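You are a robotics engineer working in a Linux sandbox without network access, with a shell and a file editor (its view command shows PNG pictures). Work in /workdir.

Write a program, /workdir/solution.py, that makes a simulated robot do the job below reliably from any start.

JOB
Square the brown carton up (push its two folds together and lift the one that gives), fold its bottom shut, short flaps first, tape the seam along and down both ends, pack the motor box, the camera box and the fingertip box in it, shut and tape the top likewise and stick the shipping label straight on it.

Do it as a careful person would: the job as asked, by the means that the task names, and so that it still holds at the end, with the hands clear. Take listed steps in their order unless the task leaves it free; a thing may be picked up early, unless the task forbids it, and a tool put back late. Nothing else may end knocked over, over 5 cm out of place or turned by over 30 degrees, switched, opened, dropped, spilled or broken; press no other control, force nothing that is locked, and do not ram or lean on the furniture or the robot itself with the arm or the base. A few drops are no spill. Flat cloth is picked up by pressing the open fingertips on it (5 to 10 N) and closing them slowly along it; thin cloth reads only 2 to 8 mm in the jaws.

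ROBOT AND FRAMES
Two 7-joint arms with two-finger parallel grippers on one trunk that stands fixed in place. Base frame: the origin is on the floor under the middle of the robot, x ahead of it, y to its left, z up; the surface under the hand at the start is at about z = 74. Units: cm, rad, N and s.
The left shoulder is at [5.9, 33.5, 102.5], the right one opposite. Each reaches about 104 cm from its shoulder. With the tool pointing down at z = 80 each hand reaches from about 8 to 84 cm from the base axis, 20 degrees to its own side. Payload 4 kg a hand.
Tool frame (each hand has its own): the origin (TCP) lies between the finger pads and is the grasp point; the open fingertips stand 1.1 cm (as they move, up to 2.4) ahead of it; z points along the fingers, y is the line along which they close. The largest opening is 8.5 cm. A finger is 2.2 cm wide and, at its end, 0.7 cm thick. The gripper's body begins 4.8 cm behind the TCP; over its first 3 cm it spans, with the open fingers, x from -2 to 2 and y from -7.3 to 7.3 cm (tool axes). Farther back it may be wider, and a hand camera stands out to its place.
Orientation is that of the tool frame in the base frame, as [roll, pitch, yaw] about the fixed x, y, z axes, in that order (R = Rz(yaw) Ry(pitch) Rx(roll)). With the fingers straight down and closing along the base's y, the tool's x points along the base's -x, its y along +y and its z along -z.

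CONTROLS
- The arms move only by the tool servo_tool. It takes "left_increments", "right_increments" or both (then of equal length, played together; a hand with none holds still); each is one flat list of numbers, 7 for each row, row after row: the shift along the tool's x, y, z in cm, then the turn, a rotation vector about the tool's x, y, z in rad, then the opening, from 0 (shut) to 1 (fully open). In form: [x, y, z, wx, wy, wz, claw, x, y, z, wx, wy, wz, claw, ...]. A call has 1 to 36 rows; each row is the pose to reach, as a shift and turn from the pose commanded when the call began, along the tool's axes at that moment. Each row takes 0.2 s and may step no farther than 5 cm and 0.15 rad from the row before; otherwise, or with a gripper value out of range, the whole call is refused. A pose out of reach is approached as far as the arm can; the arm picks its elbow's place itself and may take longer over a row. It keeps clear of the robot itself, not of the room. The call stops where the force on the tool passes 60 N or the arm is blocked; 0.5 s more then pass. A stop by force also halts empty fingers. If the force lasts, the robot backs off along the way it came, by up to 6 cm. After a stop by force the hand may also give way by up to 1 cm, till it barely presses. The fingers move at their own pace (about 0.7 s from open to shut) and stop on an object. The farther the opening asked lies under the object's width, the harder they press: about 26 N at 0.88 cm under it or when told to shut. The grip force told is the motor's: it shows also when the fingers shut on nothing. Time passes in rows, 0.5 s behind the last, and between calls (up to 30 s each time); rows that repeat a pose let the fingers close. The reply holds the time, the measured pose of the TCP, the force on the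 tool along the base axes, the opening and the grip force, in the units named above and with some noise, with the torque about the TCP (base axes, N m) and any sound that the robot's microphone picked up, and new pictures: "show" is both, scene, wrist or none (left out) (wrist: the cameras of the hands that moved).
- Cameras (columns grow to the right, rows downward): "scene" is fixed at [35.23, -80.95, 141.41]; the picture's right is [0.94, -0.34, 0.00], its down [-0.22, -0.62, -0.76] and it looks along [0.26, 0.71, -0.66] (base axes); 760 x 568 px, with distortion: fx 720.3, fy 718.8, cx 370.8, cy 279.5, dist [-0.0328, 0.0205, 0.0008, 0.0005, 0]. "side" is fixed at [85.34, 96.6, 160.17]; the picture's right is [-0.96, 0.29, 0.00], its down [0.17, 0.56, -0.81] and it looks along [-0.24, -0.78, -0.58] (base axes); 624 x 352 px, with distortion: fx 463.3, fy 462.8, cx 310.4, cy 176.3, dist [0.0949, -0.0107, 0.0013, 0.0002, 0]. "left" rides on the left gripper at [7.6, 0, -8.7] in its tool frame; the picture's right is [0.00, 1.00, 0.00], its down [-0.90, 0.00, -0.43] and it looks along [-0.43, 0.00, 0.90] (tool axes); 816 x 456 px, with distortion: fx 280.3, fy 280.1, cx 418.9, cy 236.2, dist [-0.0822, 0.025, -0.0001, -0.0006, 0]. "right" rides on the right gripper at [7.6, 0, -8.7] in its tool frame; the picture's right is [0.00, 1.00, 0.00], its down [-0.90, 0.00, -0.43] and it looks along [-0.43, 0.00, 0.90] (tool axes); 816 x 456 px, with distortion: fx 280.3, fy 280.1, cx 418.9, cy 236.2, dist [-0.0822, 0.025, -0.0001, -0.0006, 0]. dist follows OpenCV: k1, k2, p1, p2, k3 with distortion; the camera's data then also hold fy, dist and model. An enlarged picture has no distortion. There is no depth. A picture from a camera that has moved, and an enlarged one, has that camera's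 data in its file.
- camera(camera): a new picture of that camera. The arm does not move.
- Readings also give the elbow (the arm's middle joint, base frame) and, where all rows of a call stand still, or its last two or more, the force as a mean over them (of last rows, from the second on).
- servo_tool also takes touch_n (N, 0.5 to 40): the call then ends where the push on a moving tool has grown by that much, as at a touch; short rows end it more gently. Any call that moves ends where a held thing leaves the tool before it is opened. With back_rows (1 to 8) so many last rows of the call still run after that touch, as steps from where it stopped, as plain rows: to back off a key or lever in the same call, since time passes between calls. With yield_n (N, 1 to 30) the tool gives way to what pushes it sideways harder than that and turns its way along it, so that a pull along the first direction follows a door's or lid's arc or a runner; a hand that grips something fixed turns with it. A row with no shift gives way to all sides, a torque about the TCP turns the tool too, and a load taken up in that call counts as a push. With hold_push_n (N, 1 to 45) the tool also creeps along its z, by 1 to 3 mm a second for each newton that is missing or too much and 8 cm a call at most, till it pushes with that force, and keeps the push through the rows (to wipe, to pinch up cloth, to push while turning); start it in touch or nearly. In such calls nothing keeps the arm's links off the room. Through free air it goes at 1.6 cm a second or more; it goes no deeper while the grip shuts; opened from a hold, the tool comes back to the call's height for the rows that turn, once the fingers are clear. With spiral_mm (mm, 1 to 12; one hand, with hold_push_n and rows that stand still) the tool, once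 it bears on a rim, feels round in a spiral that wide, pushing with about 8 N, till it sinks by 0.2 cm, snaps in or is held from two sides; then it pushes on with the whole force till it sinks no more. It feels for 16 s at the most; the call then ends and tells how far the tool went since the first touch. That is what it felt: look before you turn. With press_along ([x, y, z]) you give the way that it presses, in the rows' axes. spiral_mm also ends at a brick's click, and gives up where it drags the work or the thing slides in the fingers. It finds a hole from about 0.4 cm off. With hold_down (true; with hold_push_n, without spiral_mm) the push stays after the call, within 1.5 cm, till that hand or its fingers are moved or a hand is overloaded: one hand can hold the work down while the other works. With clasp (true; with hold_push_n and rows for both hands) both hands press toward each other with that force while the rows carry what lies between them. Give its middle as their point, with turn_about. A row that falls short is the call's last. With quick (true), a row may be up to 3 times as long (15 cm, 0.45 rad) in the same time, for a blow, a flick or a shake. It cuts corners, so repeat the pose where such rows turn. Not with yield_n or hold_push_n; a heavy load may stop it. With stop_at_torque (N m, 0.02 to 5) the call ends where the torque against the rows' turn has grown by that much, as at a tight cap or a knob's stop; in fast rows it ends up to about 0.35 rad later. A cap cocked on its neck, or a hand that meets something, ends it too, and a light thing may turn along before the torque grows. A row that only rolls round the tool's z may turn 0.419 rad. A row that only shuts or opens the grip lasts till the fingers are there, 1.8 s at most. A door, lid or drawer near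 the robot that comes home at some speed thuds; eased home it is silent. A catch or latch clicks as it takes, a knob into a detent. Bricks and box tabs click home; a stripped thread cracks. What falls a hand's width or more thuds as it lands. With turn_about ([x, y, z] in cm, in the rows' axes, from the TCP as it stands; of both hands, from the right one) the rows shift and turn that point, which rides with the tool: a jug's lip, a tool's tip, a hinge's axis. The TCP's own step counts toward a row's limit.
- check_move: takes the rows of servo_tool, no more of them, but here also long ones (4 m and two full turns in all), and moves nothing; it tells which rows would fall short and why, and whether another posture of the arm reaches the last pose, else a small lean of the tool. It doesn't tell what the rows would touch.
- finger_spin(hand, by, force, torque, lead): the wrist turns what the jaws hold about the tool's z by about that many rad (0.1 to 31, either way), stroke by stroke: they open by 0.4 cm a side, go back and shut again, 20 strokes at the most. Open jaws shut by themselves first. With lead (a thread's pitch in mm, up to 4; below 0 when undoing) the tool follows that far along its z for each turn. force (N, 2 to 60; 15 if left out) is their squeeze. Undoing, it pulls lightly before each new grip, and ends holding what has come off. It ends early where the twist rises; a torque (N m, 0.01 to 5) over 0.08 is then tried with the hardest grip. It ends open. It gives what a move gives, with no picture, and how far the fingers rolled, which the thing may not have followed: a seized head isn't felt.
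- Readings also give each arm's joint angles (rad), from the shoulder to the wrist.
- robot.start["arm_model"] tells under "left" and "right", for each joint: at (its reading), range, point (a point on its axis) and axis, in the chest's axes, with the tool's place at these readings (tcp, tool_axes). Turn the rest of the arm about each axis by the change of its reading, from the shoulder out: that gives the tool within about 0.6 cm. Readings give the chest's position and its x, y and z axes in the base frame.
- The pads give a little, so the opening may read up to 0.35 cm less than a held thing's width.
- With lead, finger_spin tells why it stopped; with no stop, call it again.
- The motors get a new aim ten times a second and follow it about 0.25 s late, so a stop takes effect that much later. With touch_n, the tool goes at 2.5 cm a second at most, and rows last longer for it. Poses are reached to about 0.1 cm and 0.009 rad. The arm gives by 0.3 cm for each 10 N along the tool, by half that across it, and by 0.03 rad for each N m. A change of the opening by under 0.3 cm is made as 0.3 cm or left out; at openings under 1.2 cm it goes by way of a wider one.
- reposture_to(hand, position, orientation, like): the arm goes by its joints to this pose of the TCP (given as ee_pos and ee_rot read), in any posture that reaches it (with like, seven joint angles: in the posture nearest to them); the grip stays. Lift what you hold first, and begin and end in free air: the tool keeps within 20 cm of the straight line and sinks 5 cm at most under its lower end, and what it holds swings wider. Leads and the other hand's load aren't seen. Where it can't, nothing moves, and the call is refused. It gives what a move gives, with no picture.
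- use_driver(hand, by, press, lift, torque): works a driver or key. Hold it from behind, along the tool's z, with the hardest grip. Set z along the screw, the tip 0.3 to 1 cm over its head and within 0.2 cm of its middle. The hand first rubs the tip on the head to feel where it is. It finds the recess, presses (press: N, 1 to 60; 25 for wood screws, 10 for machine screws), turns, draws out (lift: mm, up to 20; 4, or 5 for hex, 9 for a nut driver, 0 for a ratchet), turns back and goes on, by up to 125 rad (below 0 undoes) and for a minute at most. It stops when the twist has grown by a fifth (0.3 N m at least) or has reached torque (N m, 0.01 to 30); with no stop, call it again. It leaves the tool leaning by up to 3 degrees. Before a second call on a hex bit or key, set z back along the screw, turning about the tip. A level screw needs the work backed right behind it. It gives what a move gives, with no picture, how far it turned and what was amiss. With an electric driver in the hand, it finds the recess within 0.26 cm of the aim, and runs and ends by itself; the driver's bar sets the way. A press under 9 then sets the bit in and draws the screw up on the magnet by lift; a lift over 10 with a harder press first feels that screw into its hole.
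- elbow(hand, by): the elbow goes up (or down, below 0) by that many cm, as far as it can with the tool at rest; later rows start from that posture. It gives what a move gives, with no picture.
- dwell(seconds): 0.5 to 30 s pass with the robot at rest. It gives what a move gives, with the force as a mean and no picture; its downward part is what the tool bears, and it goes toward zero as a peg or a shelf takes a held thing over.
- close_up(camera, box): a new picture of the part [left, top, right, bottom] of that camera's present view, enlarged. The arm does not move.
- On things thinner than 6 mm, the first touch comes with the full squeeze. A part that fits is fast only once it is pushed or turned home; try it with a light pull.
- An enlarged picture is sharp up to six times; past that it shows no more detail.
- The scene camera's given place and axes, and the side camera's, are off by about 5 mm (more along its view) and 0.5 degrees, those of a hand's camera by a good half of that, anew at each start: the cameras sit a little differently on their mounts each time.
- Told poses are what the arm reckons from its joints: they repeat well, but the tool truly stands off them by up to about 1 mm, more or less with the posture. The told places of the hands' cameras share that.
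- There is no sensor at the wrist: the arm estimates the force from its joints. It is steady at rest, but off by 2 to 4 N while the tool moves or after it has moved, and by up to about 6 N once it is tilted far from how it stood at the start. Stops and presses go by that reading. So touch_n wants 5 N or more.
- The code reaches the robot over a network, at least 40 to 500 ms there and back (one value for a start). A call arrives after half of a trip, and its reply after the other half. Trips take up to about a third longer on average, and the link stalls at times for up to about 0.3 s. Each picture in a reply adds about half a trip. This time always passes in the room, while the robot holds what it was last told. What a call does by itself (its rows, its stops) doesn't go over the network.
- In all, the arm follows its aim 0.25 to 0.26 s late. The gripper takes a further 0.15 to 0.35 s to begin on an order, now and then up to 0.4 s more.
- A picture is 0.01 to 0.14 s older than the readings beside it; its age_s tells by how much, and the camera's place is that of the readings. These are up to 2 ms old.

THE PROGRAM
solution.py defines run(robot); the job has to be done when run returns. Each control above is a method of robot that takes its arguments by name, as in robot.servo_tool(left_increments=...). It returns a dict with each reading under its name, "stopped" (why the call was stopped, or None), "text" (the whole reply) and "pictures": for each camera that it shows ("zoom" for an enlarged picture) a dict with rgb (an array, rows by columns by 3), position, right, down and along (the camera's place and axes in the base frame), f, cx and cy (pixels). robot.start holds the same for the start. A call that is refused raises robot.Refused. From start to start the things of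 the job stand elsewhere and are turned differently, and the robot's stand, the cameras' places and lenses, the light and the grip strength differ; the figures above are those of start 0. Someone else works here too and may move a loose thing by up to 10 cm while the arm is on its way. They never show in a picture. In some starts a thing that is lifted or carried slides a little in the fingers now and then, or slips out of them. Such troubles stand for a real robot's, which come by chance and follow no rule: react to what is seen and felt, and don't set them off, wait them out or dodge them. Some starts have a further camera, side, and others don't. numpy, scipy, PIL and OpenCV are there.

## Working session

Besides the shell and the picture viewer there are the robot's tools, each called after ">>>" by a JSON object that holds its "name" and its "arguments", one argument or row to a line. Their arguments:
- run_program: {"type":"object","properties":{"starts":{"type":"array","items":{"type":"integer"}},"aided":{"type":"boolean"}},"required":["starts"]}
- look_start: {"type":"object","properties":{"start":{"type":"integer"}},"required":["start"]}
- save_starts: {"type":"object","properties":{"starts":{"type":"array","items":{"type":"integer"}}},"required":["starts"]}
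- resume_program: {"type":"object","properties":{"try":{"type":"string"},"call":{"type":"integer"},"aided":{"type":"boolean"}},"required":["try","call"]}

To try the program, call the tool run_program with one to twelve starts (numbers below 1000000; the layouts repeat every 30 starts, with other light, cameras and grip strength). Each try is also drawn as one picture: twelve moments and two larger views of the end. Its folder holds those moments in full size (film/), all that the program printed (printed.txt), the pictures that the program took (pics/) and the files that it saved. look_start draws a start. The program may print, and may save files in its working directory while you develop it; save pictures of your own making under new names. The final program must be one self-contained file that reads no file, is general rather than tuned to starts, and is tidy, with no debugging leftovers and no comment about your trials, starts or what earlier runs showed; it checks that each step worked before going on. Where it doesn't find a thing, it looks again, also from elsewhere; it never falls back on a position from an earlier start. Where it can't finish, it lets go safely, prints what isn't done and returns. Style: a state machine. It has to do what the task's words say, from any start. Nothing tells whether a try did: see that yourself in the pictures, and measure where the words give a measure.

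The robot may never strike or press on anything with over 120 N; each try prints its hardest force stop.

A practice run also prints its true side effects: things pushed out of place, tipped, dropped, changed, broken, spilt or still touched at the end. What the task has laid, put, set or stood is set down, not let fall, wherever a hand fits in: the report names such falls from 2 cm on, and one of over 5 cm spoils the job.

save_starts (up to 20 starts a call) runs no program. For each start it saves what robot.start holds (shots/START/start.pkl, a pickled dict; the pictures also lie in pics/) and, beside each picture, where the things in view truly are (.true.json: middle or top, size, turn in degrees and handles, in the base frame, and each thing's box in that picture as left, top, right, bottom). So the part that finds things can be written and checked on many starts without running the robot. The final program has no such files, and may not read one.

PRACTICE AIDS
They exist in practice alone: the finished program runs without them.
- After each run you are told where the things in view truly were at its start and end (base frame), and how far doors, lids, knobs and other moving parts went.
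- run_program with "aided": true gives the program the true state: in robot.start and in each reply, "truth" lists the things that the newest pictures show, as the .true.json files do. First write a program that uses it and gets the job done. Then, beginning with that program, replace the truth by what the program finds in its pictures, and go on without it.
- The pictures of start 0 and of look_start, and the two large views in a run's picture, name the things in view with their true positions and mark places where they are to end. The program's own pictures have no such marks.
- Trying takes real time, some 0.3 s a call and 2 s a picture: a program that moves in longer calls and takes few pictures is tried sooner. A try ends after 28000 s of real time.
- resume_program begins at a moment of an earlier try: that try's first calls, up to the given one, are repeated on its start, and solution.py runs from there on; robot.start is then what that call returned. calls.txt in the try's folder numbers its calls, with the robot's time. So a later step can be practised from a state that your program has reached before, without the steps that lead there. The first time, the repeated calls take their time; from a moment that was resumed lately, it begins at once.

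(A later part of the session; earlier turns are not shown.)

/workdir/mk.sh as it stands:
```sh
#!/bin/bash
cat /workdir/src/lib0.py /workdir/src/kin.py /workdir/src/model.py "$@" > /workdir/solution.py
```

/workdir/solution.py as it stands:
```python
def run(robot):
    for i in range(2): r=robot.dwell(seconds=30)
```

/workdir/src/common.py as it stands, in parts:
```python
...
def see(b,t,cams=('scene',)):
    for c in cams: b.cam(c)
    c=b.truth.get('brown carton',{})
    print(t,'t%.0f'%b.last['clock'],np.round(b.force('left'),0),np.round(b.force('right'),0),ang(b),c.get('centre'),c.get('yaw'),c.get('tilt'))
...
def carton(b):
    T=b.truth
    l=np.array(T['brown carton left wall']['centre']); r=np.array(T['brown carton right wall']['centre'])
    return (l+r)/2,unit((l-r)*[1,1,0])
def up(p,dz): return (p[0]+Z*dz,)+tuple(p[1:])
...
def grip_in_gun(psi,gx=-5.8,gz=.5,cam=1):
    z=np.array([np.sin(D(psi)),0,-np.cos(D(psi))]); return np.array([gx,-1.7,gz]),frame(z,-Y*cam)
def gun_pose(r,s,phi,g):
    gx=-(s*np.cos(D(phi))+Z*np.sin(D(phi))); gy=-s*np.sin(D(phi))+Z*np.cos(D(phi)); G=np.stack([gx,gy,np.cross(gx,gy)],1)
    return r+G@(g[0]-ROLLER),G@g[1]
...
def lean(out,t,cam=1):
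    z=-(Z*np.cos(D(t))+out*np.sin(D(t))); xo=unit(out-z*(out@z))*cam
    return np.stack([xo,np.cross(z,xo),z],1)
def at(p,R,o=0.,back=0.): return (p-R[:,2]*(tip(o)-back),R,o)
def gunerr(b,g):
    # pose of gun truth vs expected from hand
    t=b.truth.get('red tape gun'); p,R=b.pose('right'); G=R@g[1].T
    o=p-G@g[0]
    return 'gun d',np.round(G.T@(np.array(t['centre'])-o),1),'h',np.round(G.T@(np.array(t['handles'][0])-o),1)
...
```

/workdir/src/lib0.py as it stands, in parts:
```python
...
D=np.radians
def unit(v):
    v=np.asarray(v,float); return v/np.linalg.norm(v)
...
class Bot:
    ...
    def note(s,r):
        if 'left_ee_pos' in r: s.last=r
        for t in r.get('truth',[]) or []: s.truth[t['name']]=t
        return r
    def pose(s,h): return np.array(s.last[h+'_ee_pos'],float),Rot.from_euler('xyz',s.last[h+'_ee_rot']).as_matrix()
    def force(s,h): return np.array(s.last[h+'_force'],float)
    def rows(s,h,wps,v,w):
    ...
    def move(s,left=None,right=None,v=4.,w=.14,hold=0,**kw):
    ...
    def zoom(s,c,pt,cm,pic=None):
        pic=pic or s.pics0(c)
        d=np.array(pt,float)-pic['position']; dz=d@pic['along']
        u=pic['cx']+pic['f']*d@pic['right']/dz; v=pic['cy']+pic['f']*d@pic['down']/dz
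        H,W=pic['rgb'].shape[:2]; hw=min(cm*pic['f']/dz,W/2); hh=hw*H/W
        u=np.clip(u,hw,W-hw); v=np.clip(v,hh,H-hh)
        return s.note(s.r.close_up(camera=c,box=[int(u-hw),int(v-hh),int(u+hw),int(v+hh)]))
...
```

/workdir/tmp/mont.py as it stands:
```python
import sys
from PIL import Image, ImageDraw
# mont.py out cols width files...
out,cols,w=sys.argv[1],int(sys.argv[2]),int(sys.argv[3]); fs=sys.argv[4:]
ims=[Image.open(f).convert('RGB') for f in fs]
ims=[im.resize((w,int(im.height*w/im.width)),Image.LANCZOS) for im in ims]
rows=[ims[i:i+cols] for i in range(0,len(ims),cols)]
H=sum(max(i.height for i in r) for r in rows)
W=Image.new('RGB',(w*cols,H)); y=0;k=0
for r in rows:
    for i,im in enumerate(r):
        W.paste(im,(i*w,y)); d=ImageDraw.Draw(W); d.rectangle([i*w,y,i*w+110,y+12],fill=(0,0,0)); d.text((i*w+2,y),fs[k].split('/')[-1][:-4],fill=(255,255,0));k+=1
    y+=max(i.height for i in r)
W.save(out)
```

>>> {"name": "run_program", "arguments": {
  "starts": [17,1,9,22],
  "aided": true
}}

```text
start 17: the program ran to its end; ended at 62 s after 2 calls; force stops 0; side effects: none; picture: runs/028_start17/film.png
truly, at the start (base frame, cm): brown carton middle [47.5, -15.9, 74.2], turned -90.0 degrees; motor box middle [34.8, 15.4, 76.0], turned -173.0 degrees; brown carton inside top [43.0, -15.9, 83.4], turned -90.0 degrees; camera box middle [37.1, 24.5, 75.7], turned 124.0 degrees; fingertip box middle [47.4, 11.3, 75.5], turned -44.0 degrees; shipping label middle [59.0, 8.0, 81.5], turned -90.0 degrees; label feeder middle [61.6, 8.0, 77.7], turned -90.0 degrees; masking tape middle [58.5, 27.0, 75.2], turned -90.0 degrees; brown carton back wall middle [47.5, -34.1, 75.2], turned to 178.0 degrees (shut 90.0, open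 0.0); brown carton right wall middle [47.5, -36.0, 74.5], turned to 2.0 degrees (shut 90.0, open 0.0); brown carton back bottom flap middle [37.8, -34.1, 75.2], turned to 0.0 degrees (shut 90.0, open 0.0); brown carton back top flap middle [57.2, -34.1, 75.2], turned to 0.0 degrees (shut 90.0, open 0.0); brown carton left wall middle [47.5, -14.0, 74.9], turned to 2.0 degrees (shut 90.0, open 0.0); brown carton right bottom flap middle [38.2, -36.0, 74.5], turned to -0.0 degrees (shut 90.0, open 0.0); brown carton right top flap middle [56.8, -36.0, 74.5], turned to -0.0 degrees (shut 90.0, open 0.0); brown carton left bottom flap middle [38.2, -14.0, 74.9], turned to 0.0 degrees (shut 90.0, open 0.0)
truly, at the end (base frame, cm): brown carton middle [47.5, -15.9, 74.2], turned -90.0 degrees; motor box middle [34.8, 15.4, 76.0], turned -173.0 degrees; brown carton inside top [43.0, -15.9, 83.4], turned -90.0 degrees; camera box middle [37.1, 24.5, 75.7], turned 124.0 degrees; fingertip box middle [47.4, 11.3, 75.5], turned -44.0 degrees; shipping label middle [59.0, 8.0, 81.5], turned -90.0 degrees; label feeder middle [61.6, 8.0, 77.7], turned -90.0 degrees; masking tape middle [58.5, 27.0, 75.2], turned -90.0 degrees; brown carton back wall middle [47.5, -34.1, 75.2], turned to 178.0 degrees (shut 90.0, open 0.0); brown carton right wall middle [47.5, -36.0, 74.5], turned to 2.0 degrees (shut 90.0, open 0.0); brown carton back bottom flap middle [37.8, -34.1, 75.2], turned to 0.0 degrees (shut 90.0, open 0.0); brown carton back top flap middle [57.2, -34.1, 75.2], turned to 0.0 degrees (shut 90.0, open 0.0); brown carton left wall middle [47.5, -14.0, 74.9], turned to 2.0 degrees (shut 90.0, open 0.0); brown carton right bottom flap middle [38.2, -36.0, 74.5], turned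 to -0.0 degrees (shut 90.0, open 0.0); brown carton right top flap middle [56.8, -36.0, 74.5], turned to -0.0 degrees (shut 90.0, open 0.0); brown carton left bottom flap middle [38.2, -14.0, 74.9], turned to 0.0 degrees (shut 90.0, open 0.0)
truly, parts that move: brown carton back wall turns from 90 (shut) to 0 (open) degrees: 178 at the start, 178 to 178 on the way, 178 at the end; brown carton right wall turns from 90 (shut) to 0 (open) degrees: 2 at the start, 2 to 2 on the way, 2 at the end; brown carton back bottom flap turns from 90 (shut) to 0 (open) degrees: 0 at the start, 0 to 0 on the way, 0 at the end; brown carton back top flap turns from 90 (shut) to 0 (open) degrees: 0 at the start, 0 to 0 on the way, 0 at the end; brown carton left wall turns from 90 (shut) to 0 (open) degrees: 2 at the start, 2 to 2 on the way, 2 at the end; brown carton right bottom flap turns from 90 (shut) to 0 (open) degrees: -0 at the start, -0 to -0 on the way, -0 at the end; brown carton right top flap turns from 90 (shut) to 0 (open) degrees: -0 at the start, -0 to -0 on the way, -0 at the end; brown carton left bottom flap turns from 90 (shut) to 0 (open) degrees: 0 at the start, 0 to 0 on the way, 0 at the end

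start 1: the program ran to its end; ended at 61 s after 2 calls; force stops 0; side effects: none; picture: runs/028_start1/film.png
truly, at the start (base frame, cm): brown carton middle [38.8, -23.9, 74.2], turned -76.0 degrees; motor box middle [30.2, 0.0, 76.0], turned -42.0 degrees; brown carton inside top [34.5, -25.0, 83.4], turned -76.0 degrees; camera box middle [30.6, 15.7, 75.7], turned 136.0 degrees; fingertip box middle [39.3, 7.1, 75.5], turned 89.0 degrees; shipping label middle [51.6, 5.5, 81.5], turned -98.0 degrees; brown carton back wall middle [43.3, -41.5, 75.2], turned to 178.0 degrees (shut 90.0, open 0.0); brown carton right wall middle [43.8, -43.4, 74.5], turned to 2.0 degrees (shut 90.0, open 0.0); brown carton back top flap middle [52.7, -39.1, 75.2], turned to 0.0 degrees (shut 90.0, open 0.0); brown carton right top flap middle [52.8, -41.0, 74.5], turned to -0.0 degrees (shut 90.0, open 0.0); brown carton back bottom flap middle [33.9, -43.9, 75.2], turned to 0.0 degrees (shut 90.0, open 0.0); brown carton right bottom flap middle [34.8, -45.7, 74.5], turned to -0.0 degrees (shut 90.0, open 0.0); label feeder middle [54.1, 5.1, 77.7], turned -98.0 degrees; leaflet middle [69.9, -33.0, 87.3], turned -90.0 degrees; red tape gun middle [40.9, -64.6, 76.9], turned 10.0 degrees; brown carton left wall middle [38.3, -22.1, 74.9], turned to 2.0 degrees (shut 90.0, open 0.0)
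truly, at the end (base frame, cm): brown carton middle [38.8, -23.9, 74.2], turned -76.0 degrees; motor box middle [30.2, 0.0, 76.0], turned -42.0 degrees; brown carton inside top [34.5, -25.0, 83.4], turned -76.0 degrees; camera box middle [30.6, 15.7, 75.7], turned 136.0 degrees; fingertip box middle [39.3, 7.1, 75.5], turned 89.0 degrees; shipping label middle [51.6, 5.5, 81.5], turned -98.0 degrees; brown carton back wall middle [43.3, -41.5, 75.2], turned to 178.0 degrees (shut 90.0, open 0.0); brown carton right wall middle [43.8, -43.4, 74.5], turned to 2.0 degrees (shut 90.0, open 0.0); brown carton back top flap middle [52.7, -39.1, 75.2], turned to 0.0 degrees (shut 90.0, open 0.0); brown carton right top flap middle [52.8, -41.0, 74.5], turned to -0.0 degrees (shut 90.0, open 0.0); brown carton back bottom flap middle [33.9, -43.9, 75.2], turned to 0.0 degrees (shut 90.0, open 0.0); brown carton right bottom flap middle [34.8, -45.7, 74.5], turned to -0.0 degrees (shut 90.0, open 0.0); label feeder middle [54.1, 5.1, 77.7], turned -98.0 degrees; leaflet middle [69.9, -33.0, 87.3], turned -90.0 degrees; red tape gun middle [40.9, -64.6, 76.9], turned 10.0 degrees; brown carton left wall middle [38.3, -22.1, 74.9], turned to 2.0 degrees (shut 90.0, open 0.0)
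truly, parts that move: brown carton back wall turns from 90 (shut) to 0 (open) degrees: 178 at the start, 178 to 178 on the way, 178 at the end; brown carton right wall turns from 90 (shut) to 0 (open) degrees: 2 at the start, 2 to 2 on the way, 2 at the end; brown carton back top flap turns from 90 (shut) to 0 (open) degrees: 0 at the start, 0 to 0 on the way, 0 at the end; brown carton right top flap turns from 90 (shut) to 0 (open) degrees: -0 at the start, -0 to -0 on the way, -0 at the end; brown carton back bottom flap turns from 90 (shut) to 0 (open) degrees: 0 at the start, 0 to 0 on the way, 0 at the end; brown carton right bottom flap turns from 90 (shut) to 0 (open) degrees: -0 at the start, -0 to -0 on the way, -0 at the end; brown carton left wall turns from 90 (shut) to 0 (open) degrees: 2 at the start, 2 to 2 on the way, 2 at the end

start 9: the program ran to its end; ended at 61 s after 2 calls; force stops 0; side effects: none; picture: runs/028_start9/film.png
truly, at the start (base frame, cm): brown carton middle [57.5, -5.9, 74.2], turned -90.0 degrees; motor box middle [55.3, 27.1, 76.0], turned -87.0 degrees; brown carton inside top [53.0, -5.9, 83.4], turned -90.0 degrees; camera box middle [44.5, 23.4, 75.7], turned 170.0 degrees; fingertip box middle [46.4, 12.9, 75.5], turned -37.0 degrees; shipping label middle [69.0, 18.0, 81.5], turned -90.0 degrees; brown carton back bottom flap middle [47.8, -24.1, 75.2], turned to 0.0 degrees (shut 90.0, open 0.0); brown carton back wall middle [57.5, -24.1, 75.2], turned to 178.0 degrees (shut 90.0, open 0.0); brown carton front bottom flap middle [47.8, -5.9, 74.2], turned to 0.0 degrees (shut 90.0, open 0.0); brown carton left bottom flap middle [48.2, -4.0, 74.9], turned to 0.0 degrees (shut 90.0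, open 0.0); brown carton left wall middle [57.5, -4.0, 74.9], turned to 2.0 degrees (shut 90.0, open 0.0); brown carton back top flap middle [67.2, -24.1, 75.2], turned to 0.0 degrees (shut 90.0, open 0.0); brown carton left top flap middle [66.8, -4.0, 74.9], turned to 0.0 degrees (shut 90.0, open 0.0); brown carton front top flap middle [67.2, -5.9, 74.2], turned to 0.0 degrees (shut 90.0, open 0.0); red tape gun middle [60.9, -49.6, 76.9], turned 10.0 degrees; masking tape middle [68.5, 37.0, 75.2], turned -90.0 degrees
truly, at the end (base frame, cm): brown carton middle [57.5, -5.9, 74.2], turned -90.0 degrees; motor box middle [55.3, 27.1, 76.0], turned -87.0 degrees; brown carton inside top [53.0, -5.9, 83.4], turned -90.0 degrees; camera box middle [44.5, 23.4, 75.7], turned 170.0 degrees; fingertip box middle [46.4, 12.9, 75.5], turned -37.0 degrees; shipping label middle [69.0, 18.0, 81.5], turned -90.0 degrees; brown carton back bottom flap middle [47.8, -24.1, 75.2], turned to 0.0 degrees (shut 90.0, open 0.0); brown carton back wall middle [57.5, -24.1, 75.2], turned to 178.0 degrees (shut 90.0, open 0.0); brown carton front bottom flap middle [47.8, -5.9, 74.2], turned to 0.0 degrees (shut 90.0, open 0.0); brown carton left bottom flap middle [48.2, -4.0, 74.9], turned to 0.0 degrees (shut 90.0, open 0.0); brown carton left wall middle [57.5, -4.0, 74.9], turned to 2.0 degrees (shut 90.0, open 0.0); brown carton back top flap middle [67.2, -24.1, 75.2], turned to 0.0 degrees (shut 90.0, open 0.0); brown carton left top flap middle [66.8, -4.0, 74.9], turned to 0.0 degrees (shut 90.0, open 0.0); brown carton front top flap middle [67.2, -5.9, 74.2], turned to 0.0 degrees (shut 90.0, open 0.0); red tape gun middle [60.9, -49.6, 76.9], turned 10.0 degrees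; masking tape middle [68.5, 37.0, 75.2], turned -90.0 degrees
truly, parts that move: brown carton back bottom flap turns from 90 (shut) to 0 (open) degrees: 0 at the start, 0 to 0 on the way, 0 at the end; brown carton back wall turns from 90 (shut) to 0 (open) degrees: 178 at the start, 178 to 178 on the way, 178 at the end; brown carton front bottom flap turns from 90 (shut) to 0 (open) degrees: 0 at the start, 0 to 0 on the way, 0 at the end; brown carton left bottom flap turns from 90 (shut) to 0 (open) degrees: 0 at the start, 0 to 0 on the way, 0 at the end; brown carton left wall turns from 90 (shut) to 0 (open) degrees: 2 at the start, 2 to 2 on the way, 2 at the end; brown carton back top flap turns from 90 (shut) to 0 (open) degrees: 0 at the start, 0 to 0 on the way, 0 at the end; brown carton left top flap turns from 90 (shut) to 0 (open) degrees: 0 at the start, 0 to 0 on the way, 0 at the end; brown carton front top flap turns from 90 (shut) to 0 (open) degrees: 0 at the start, 0 to 0 on the way, 0 at the end

start 22: the program ran to its end; ended at 61 s after 2 calls; force stops 0; side effects: none; picture: runs/028_start22/film.png
truly, at the start (base frame, cm): brown carton middle [41.7, -20.8, 74.2], turned -69.0 degrees; motor box middle [30.7, -2.8, 76.0], turned 20.0 degrees; brown carton inside top [37.5, -22.4, 83.4], turned -69.0 degrees; camera box middle [40.6, 13.4, 75.7], turned 158.0 degrees; fingertip box middle [44.9, 3.4, 75.5], turned 12.0 degrees; shipping label middle [56.2, 0.6, 81.5], turned -97.0 degrees; brown carton back wall middle [48.2, -37.8, 75.2], turned to 178.0 degrees (shut 90.0, open 0.0); brown carton right wall middle [48.9, -39.6, 74.5], turned to 2.0 degrees (shut 90.0, open 0.0); brown carton back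 top flap middle [57.3, -34.3, 75.2], turned to 0.0 degrees (shut 90.0, open 0.0); brown carton right top flap middle [57.6, -36.2, 74.5], turned to -0.0 degrees (shut 90.0, open 0.0); masking tape middle [53.5, 17.0, 75.2], turned -90.0 degrees; label feeder middle [58.8, 0.3, 77.7], turned -97.0 degrees; brown carton right bottom flap middle [40.2, -42.9, 74.5], turned to -0.0 degrees (shut 90.0, open 0.0); brown carton back bottom flap middle [39.2, -41.2, 75.2], turned to 0.0 degrees (shut 90.0, open 0.0); red tape gun middle [45.9, -69.6, 76.9], turned 10.0 degrees; leaflet middle [79.9, -24.9, 87.3], turned -95.0 degrees
truly, at the end (base frame, cm): brown carton middle [41.7, -20.8, 74.2], turned -69.0 degrees; motor box middle [30.7, -2.8, 76.0], turned 20.0 degrees; brown carton inside top [37.5, -22.4, 83.4], turned -69.0 degrees; camera box middle [40.6, 13.4, 75.7], turned 158.0 degrees; fingertip box middle [44.9, 3.4, 75.5], turned 12.0 degrees; shipping label middle [56.2, 0.6, 81.5], turned -97.0 degrees; brown carton back wall middle [48.2, -37.8, 75.2], turned to 178.0 degrees (shut 90.0, open 0.0); brown carton right wall middle [48.9, -39.6, 74.5], turned to 2.0 degrees (shut 90.0, open 0.0); brown carton back top flap middle [57.3, -34.3, 75.2], turned to 0.0 degrees (shut 90.0, open 0.0); brown carton right top flap middle [57.6, -36.2, 74.5], turned to -0.0 degrees (shut 90.0, open 0.0); masking tape middle [53.5, 17.0, 75.2], turned -90.0 degrees; label feeder middle [58.8, 0.3, 77.7], turned -97.0 degrees; brown carton right bottom flap middle [40.2, -42.9, 74.5], turned to -0.0 degrees (shut 90.0, open 0.0); brown carton back bottom flap middle [39.2, -41.2, 75.2], turned to 0.0 degrees (shut 90.0, open 0.0); red tape gun middle [45.9, -69.6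, 76.9], turned 10.0 degrees; leaflet middle [79.9, -24.9, 87.3], turned -95.0 degrees
truly, parts that move: brown carton back wall turns from 90 (shut) to 0 (open) degrees: 178 at the start, 178 to 178 on the way, 178 at the end; brown carton right wall turns from 90 (shut) to 0 (open) degrees: 2 at the start, 2 to 2 on the way, 2 at the end; brown carton back top flap turns from 90 (shut) to 0 (open) degrees: 0 at the start, 0 to 0 on the way, 0 at the end; brown carton right top flap turns from 90 (shut) to 0 (open) degrees: -0 at the start, -0 to -0 on the way, -0 at the end; brown carton right bottom flap turns from 90 (shut) to 0 (open) degrees: -0 at the start, -0 to -0 on the way, -0 at the end; brown carton back bottom flap turns from 90 (shut) to 0 (open) degrees: 0 at the start, 0 to 0 on the way, 0 at the end
```

```bash
ls -l --time-style=full-iso /workdir/runs/0{28,29,30,31}*/film.png
```

```text
-rw-r--r-- 1 agent agent  997492 1970-01-01 00:00:00.000000000 +0000 /workdir/runs/028_start1/film.png
-rw-r--r-- 1 agent agent  983419 1970-01-01 00:00:00.000000000 +0000 /workdir/runs/028_start17/film.png
-rw-r--r-- 1 agent agent  981076 1970-01-01 00:00:00.000000000 +0000 /workdir/runs/028_start22/film.png
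-rw-r--r-- 1 agent agent 1044360 1970-01-01 00:00:00.000000000 +0000 /workdir/runs/028_start9/film.pngls: cannot access '/workdir/runs/029*/film.png': No such file or directory
ls: cannot access '/workdir/runs/030*/film.png': No such file or directory
ls: cannot access '/workdir/runs/031*/film.png': No such file or directory
```

```bash
cd /workdir
python - <<'EOF'
s=open('src/lib0.py').read()
s=s.replace("        if 'left_ee_pos' in r: s.last=r\n","        if 'left_ee_pos' in r: s.last=r\n        for ln in (r.get('text') or '').split('\\n'):\n            if ln.startswith('heard'): print('  ~~',ln,r.get('clock'))\n")
open('src/lib0.py','w').write(s)
EOF
cat > src/e11.py <<'EOF'
def run(robot):
    b=Bot(robot); see(b,'s',('scene','side'))
    C,u=carton(b); v=np.cross(u,Z)
    T=np.array([C[0],C[1],C[2]+5.25])
    g=grip_in_gun(45)
    W=lambda a,h,ph:gun_pose(T+u*a+Z*h,u,ph,g)
    def rep(t,z=None,cam='side'):
        r=b.last; F=b.force('right')
        if z is not None: b.zoom(cam,T+u*z,16)
        print(t,'L',np.round(b.force('left')),'R',np.round(F),np.round(r['right_wrist_torque'],2),*(gunerr(b,g) if z is not None else ()))
    b.move(left=up(b.cmd['left'],-.3),right=W(-14,-5.5,86))
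    b.move(right=[W(-11.4,-5.5,86),W(-11.4,-1,82),W(-11.4,0,80),W(-11.1,.5,78),W(-10.5,.8,75),W(-3,.8,62)],v=1); rep('mid')
    d=unit(u*np.cos(D(30))+v*np.sin(D(30)))
    H=lambda dz:at(T+u*5+v*7.2+Z*dz,lean(d,50,-1),0)
    b.move(left=up(b.cmd['left'],3))
    b.move(left=[H(4),H(.4)],right=[W(-3,.8,62)]); 
    b.move(left=H(0),hold=1); rep('hold'); print(b.last['left_elbow'])
    b.note(b.r.elbow(hand='left',by=-10)); print(b.last['left_elbow'])
    b.move(right=W(10.,.8,42),v=1.5); rep('end')
    b.move(right=[W(11.6,.9,42),W(12.6,.7,42),W(12.7,-.2,42),W(11.8,-1.,42)],v=.7,hold=1); rep('corner',12,'scene')
    b.move(right=[W(11.8,-5.5,42)],v=.8,hold=1); rep('down',12,'scene')
    for ph in (47,52,57,62,67):
        b.move(right=W(12.,-5.5,ph),w=.04); rep(ph)
    b.zoom('scene',T+u*12,16)
    b.move(right=[W(15,-5.5,66)],v=1); rep('away')
    b.move(right=[W(16,8,70),W(0,12,80)],v=3); rep('away',10,'scene')
EOF
./mk.sh src/common.py src/e11.py
```

```text
(no output)
```

>>> {"name": "resume_program", "arguments": {
  "try": "024_start17",
  "call": 204,
  "aided": true
}}

```text
start 17: the program ran to its end; ended at 448 s after 23 calls; force stops 0; side effects: pk carton back bottom is still touched; pk gun is still touched; picture: runs/029_start17/film.png
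truly, at the start (base frame, cm): brown carton middle [47.5, -15.9, 74.2], turned -90.0 degrees; motor box middle [34.8, 15.4, 76.0], turned -173.0 degrees; brown carton inside top [43.0, -15.9, 83.4], turned -90.0 degrees; camera box middle [37.1, 24.5, 75.7], turned 124.0 degrees; fingertip box middle [47.4, 11.3, 75.5], turned -44.0 degrees; shipping label middle [59.0, 8.0, 81.5], turned -90.0 degrees; label feeder middle [61.6, 8.0, 77.7], turned -90.0 degrees; masking tape middle [58.5, 27.0, 75.2], turned -90.0 degrees; brown carton back wall middle [47.5, -34.1, 75.2], turned to 178.0 degrees (shut 90.0, open 0.0); brown carton right wall middle [47.5, -36.0, 74.5], turned to 2.0 degrees (shut 90.0, open 0.0); brown carton back bottom flap middle [37.8, -34.1, 75.2], turned to 0.0 degrees (shut 90.0, open 0.0); brown carton back top flap middle [57.2, -34.1, 75.2], turned to 0.0 degrees (shut 90.0, open 0.0); brown carton left wall middle [47.5, -14.0, 74.9], turned to 2.0 degrees (shut 90.0, open 0.0); brown carton right bottom flap middle [38.2, -36.0, 74.5], turned to -0.0 degrees (shut 90.0, open 0.0); brown carton right top flap middle [56.8, -36.0, 74.5], turned to -0.0 degrees (shut 90.0, open 0.0); brown carton left bottom flap middle [38.2, -14.0, 74.9], turned to 0.0 degrees (shut 90.0, open 0.0)
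truly, at the end (base frame, cm): brown carton middle [35.2, -18.2, 88.2], turned -86.0 degrees; motor box middle [34.8, 15.4, 76.0], turned -173.0 degrees; brown carton inside top [44.5, -17.5, 92.7], turned -86.0 degrees; camera box middle [37.1, 24.5, 75.7], turned 124.0 degrees; fingertip box middle [47.4, 11.3, 75.5], turned -44.0 degrees; shipping label middle [59.0, 8.0, 81.5], turned -90.0 degrees; brown carton back bottom flap middle [49.2, -17.7, 93.3], turned to 90.4 degrees (shut 90.0, open 0.0); red tape gun middle [44.0, -19.6, 120.0], turned -81.0 degrees; brown carton left bottom flap middle [43.9, -11.2, 92.4], turned to 96.7 degrees (shut 90.0, open 0.0); brown carton back wall middle [53.8, -17.3, 88.2], turned to 91.6 degrees (shut 90.0, open 0.0); brown carton left wall middle [43.7, -6.6, 88.2], turned to 88.4 degrees (shut 90.0, open 0.0); brown carton front bottom flap middle [39.8, -17.9, 93.3], turned to 90.4 degrees (shut 90.0, open 0.0); brown carton right bottom flap middle [45.1, -24.3, 92.4], turned to 96.2 degrees (shut 90.0, open 0.0); brown carton back top flap middle [53.8, -17.3, 78.6], turned to -0.0 degrees (shut 90.0, open 0.0); brown carton left top flap middle [43.7, -6.6, 78.9], turned to 0.0 degrees (shut 90.0, open 0.0); brown carton right wall middle [45.3, -28.9, 88.3], turned to 88.4 degrees (shut 90.0, open 0.0)
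truly, parts that move: brown carton back wall turns from 90 (shut) to 0 (open) degrees: 178 at the start, 91.6 to 178 on the way, 91.6 at the end; brown carton right wall turns from 90 (shut) to 0 (open) degrees: 2 at the start, 2 to 88.4 on the way, 88.4 at the end; brown carton back bottom flap turns from 90 (shut) to 0 (open) degrees: 0 at the start, 0 to 90.4 on the way, 90.4 at the end; brown carton back top flap turns from 90 (shut) to 0 (open) degrees: 0 at the start, -0.1 to 0 on the way, -0 at the end; brown carton left wall turns from 90 (shut) to 0 (open) degrees: 2 at the start, 2 to 88.4 on the way, 88.4 at the end; brown carton right bottom flap turns from 90 (shut) to 0 (open) degrees: -0 at the start, -0 to 96.2 on the way, 96.2 at the end; brown carton right top flap turns from 90 (shut) to 0 (open) degrees: -0 at the start, -0 to -0 on the way, -0 at the end; brown carton left bottom flap turns from 90 (shut) to 0 (open) degrees: 0 at the start, 0 to 96.8 on the way, 96.7 at the end
s t409 [-1. -0. 15.] [ 0. -0. -2.] Bbf:90 fbf:90 ftf:0 lbf:97 ltf:0 lw:88 rbf:96 rw:88 [34.8, -16.8, 88.2] -90.0 90
  ~~ heard: rip, rip, rip, rip 417.6
mid L [-1.  1. 20.] R [-1. -3.  4.] [-0.1   0.07  0.25]
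STOP: stopped in row 1 (left hand): the held thing left the tool; the commanded pose is now the 
  ~~ heard: rip 422.4
hold L [-1.  1. 13.] R [-0.  1.  8.] [-0.23  0.17  0.1 ]
[46.1, 36.32, 114.89]
[48.0, 35.21, 104.29]
  ~~ heard: rip, rip, rip 428.1
end L [-1. -0. 13.] R [-0. -0.  4.] [-0.37  0.34 -0.01]
  ~~ heard: rip, rip 430.9
corner L [-0. -2. 14.] R [-1.  3. -3.] [1.28 0.23 0.3 ] gun d [ 0.2 -0.1  0.1] h [-9.1 -1.8  0.4]
  ~~ heard: rip 434.0
down L [ 0. -2. 14.] R [ 0.  5. -1.] [1.26 0.41 0.18] gun d [ 0.2 -0.1  0.1] h [-9.1 -1.8  0.3]
  ~~ heard: snap 435.9
47 L [-0. -2. 14.] R [ 0.  4. -4.] [ 1.07  0.29 -0.13]
52 L [ 0. -2. 14.] R [-0.  5. -1.] [0.97 0.19 0.  ]
57 L [ 0. -3. 13.] R [-1.  6. -0.] [ 0.76  0.19 -0.1 ]
62 L [ 0. -4. 13.] R [-0.  9.  4.] [ 1.    0.29 -0.06]
67 L [ 0. -5. 13.] R [ 0. 11.  7.] [ 1.22  0.34 -0.07]
away L [-1. -4. 13.] R [ 0. -0. -2.] [0.43 0.23 0.12]
away L [-0. -4. 13.] R [ 1.  1. -3.] [ 0.22  0.41 -0.01] gun d [ 0.2 -0.   0. ] h [-9.1 -1.7  0.3]
```

```bash
cd /workdir; P=runs/029_start17/pics; cat runs/029_start17/printed.txt | head -8; python tmp/mont.py tmp/m.png 2 600 $(ls $P/*zoom.png | tail -4)
```

```text
s t409 [-1. -0. 15.] [ 0. -0. -2.] Bbf:90 fbf:90 ftf:0 lbf:97 ltf:0 lw:88 rbf:96 rw:88 [34.8, -16.8, 88.2] -90.0 90
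  ~~ heard: rip, rip, rip, rip 417.6
mid L [-1.  1. 20.] R [-1. -3.  4.] [-0.1   0.07  0.25]
STOP: stopped in row 1 (left hand): the held thing left the tool; the commanded pose is now the 
  ~~ heard: rip 422.4
hold L [-1.  1. 13.] R [-0.  1.  8.] [-0.23  0.17  0.1 ]
[46.1, 36.32, 114.89]
[48.0, 35.21, 104.29]
```

View /workdir/tmp/m.png

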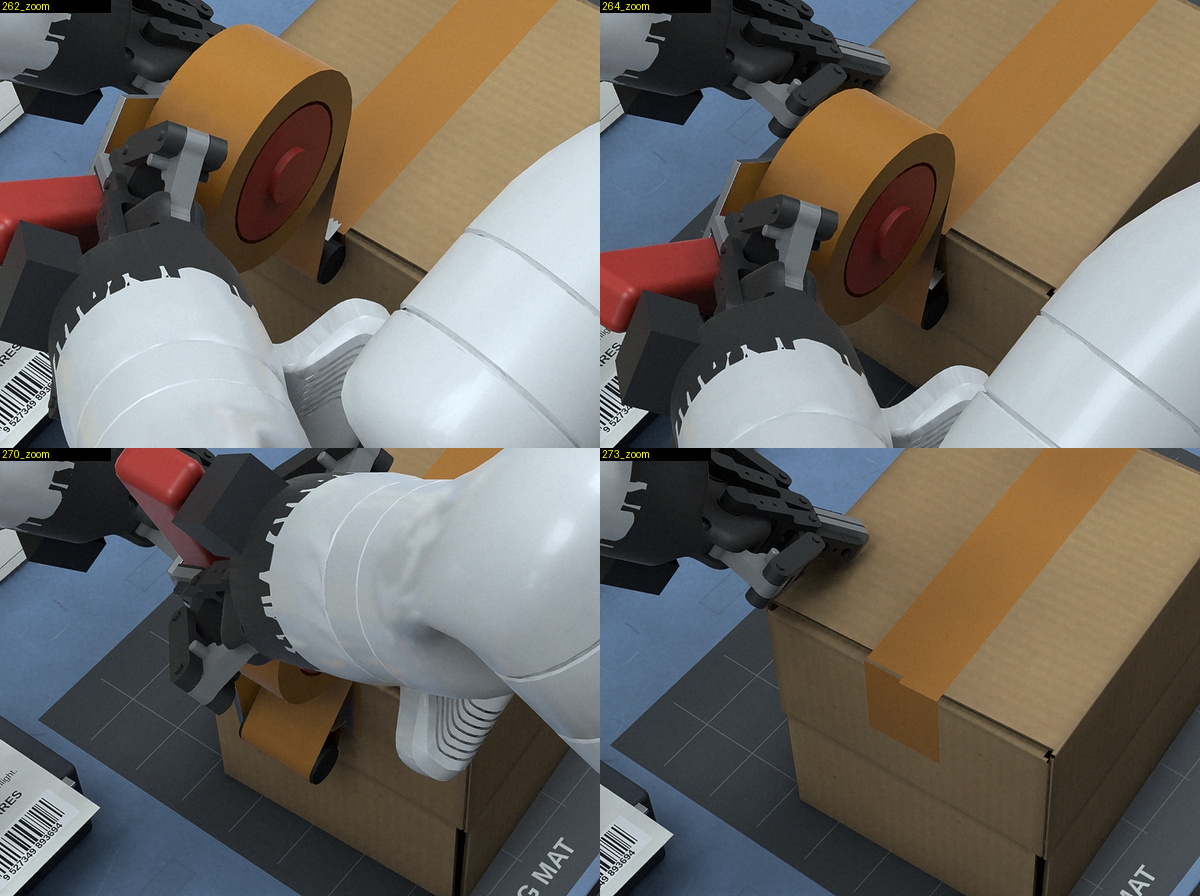

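```bash
cd /workdir
ls pics | head -30; ls runs/00*/pics/*zoom* | head -40
```

```text
runs/003_start0/pics/001_zoom.json
runs/003_start0/pics/001_zoom.png
runs/003_start0/pics/002_zoom.json
runs/003_start0/pics/002_zoom.png
runs/003_start0/pics/006_zoom.json
runs/003_start0/pics/006_zoom.png
runs/004_start0/pics/005_zoom.json
runs/004_start0/pics/005_zoom.png
runs/004_start0/pics/010_zoom.json
runs/004_start0/pics/010_zoom.png
runs/004_start0/pics/015_zoom.json
runs/004_start0/pics/015_zoom.png
runs/004_start0/pics/020_zoom.json
runs/004_start0/pics/020_zoom.png
runs/004_start0/pics/024_zoom.json
runs/004_start0/pics/024_zoom.png
runs/004_start0/pics/028_zoom.json
runs/004_start0/pics/028_zoom.png
runs/004_start0/pics/031_zoom.json
runs/004_start0/pics/031_zoom.png
runs/004_start0/pics/033_zoom.json
runs/004_start0/pics/033_zoom.png
runs/004_start0/pics/035_zoom.json
runs/004_start0/pics/035_zoom.png
runs/006_start17/pics/008_zoom.json
runs/006_start17/pics/008_zoom.png
runs/006_start17/pics/018_zoom.json
runs/006_start17/pics/018_zoom.png
runs/008_start17/pics/035_zoom.json
runs/008_start17/pics/035_zoom.png
```

```bash
cd /workdir && python tmp/mont.py tmp/m.png 2 800 runs/003_start0/pics/001_zoom.png runs/003_start0/pics/002_zoom.png runs/003_start0/pics/006_zoom.png shots/17/pics/000_left.png
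```

```text
(no output)
```

View /workdir/tmp/m.png

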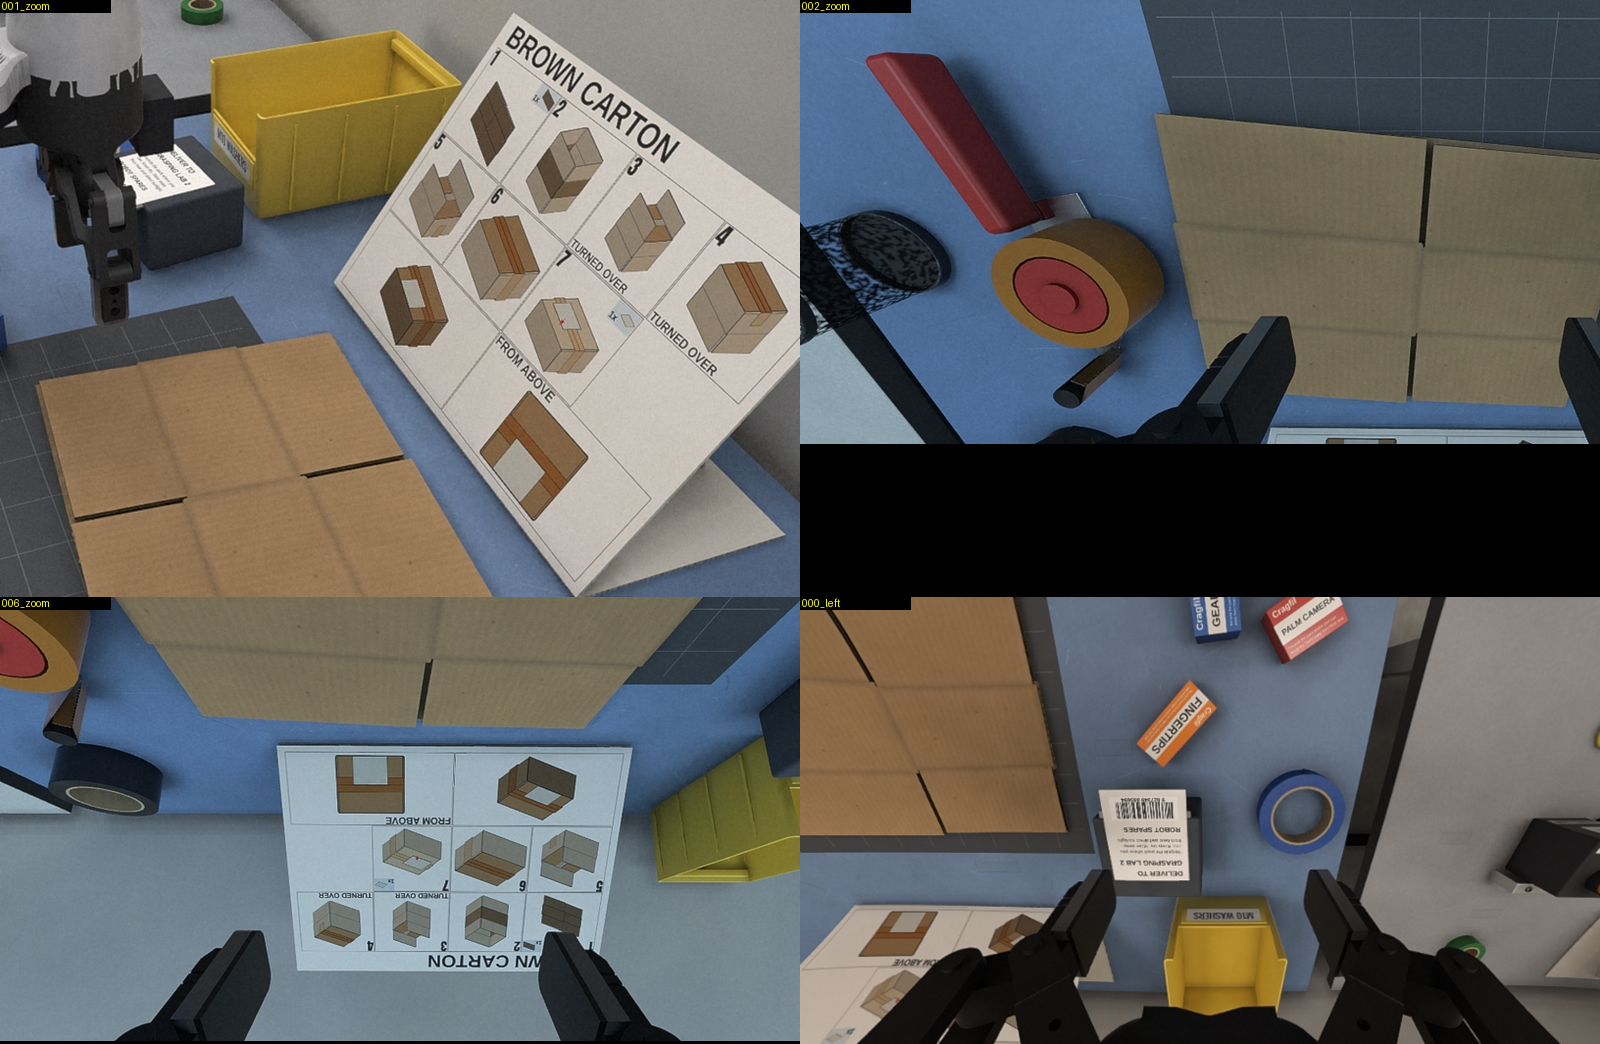

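```bash
cd /workdir; ls; ls src tmp runs | head -120
```

```text
mk.sh
pics
runs
shots
solution.py
src
start0
tmp
runs:
003_start0
004_start0
005_start17
006_start17
007_start17
008_start17
009_start17
010_start17
011_start17
012_start17
013_start17
014_start17
015_start17
016_start17
017_start17
018_start17
019_start17
020_start17
021_start17
022_start17
023_start17
024_start17
025_start17
026_start17
027_start17
028_start1
028_start17
028_start22
028_start9
029_start17

src:
common.py
e1.py
e10.py
e11.py
e2.py
e3.py
e4.py
e5.py
e6.py
e7.py
e8.py
e9.py
kin.py
lib0.py
model.py

tmp:
a.png
b.png
g1.py
geo.py
gk.py
gk2.py
gk3.py
kt.py
m.png
m0.png
m12.png
m18.png
m24.png
m6.png
mont.py
sum.py
```

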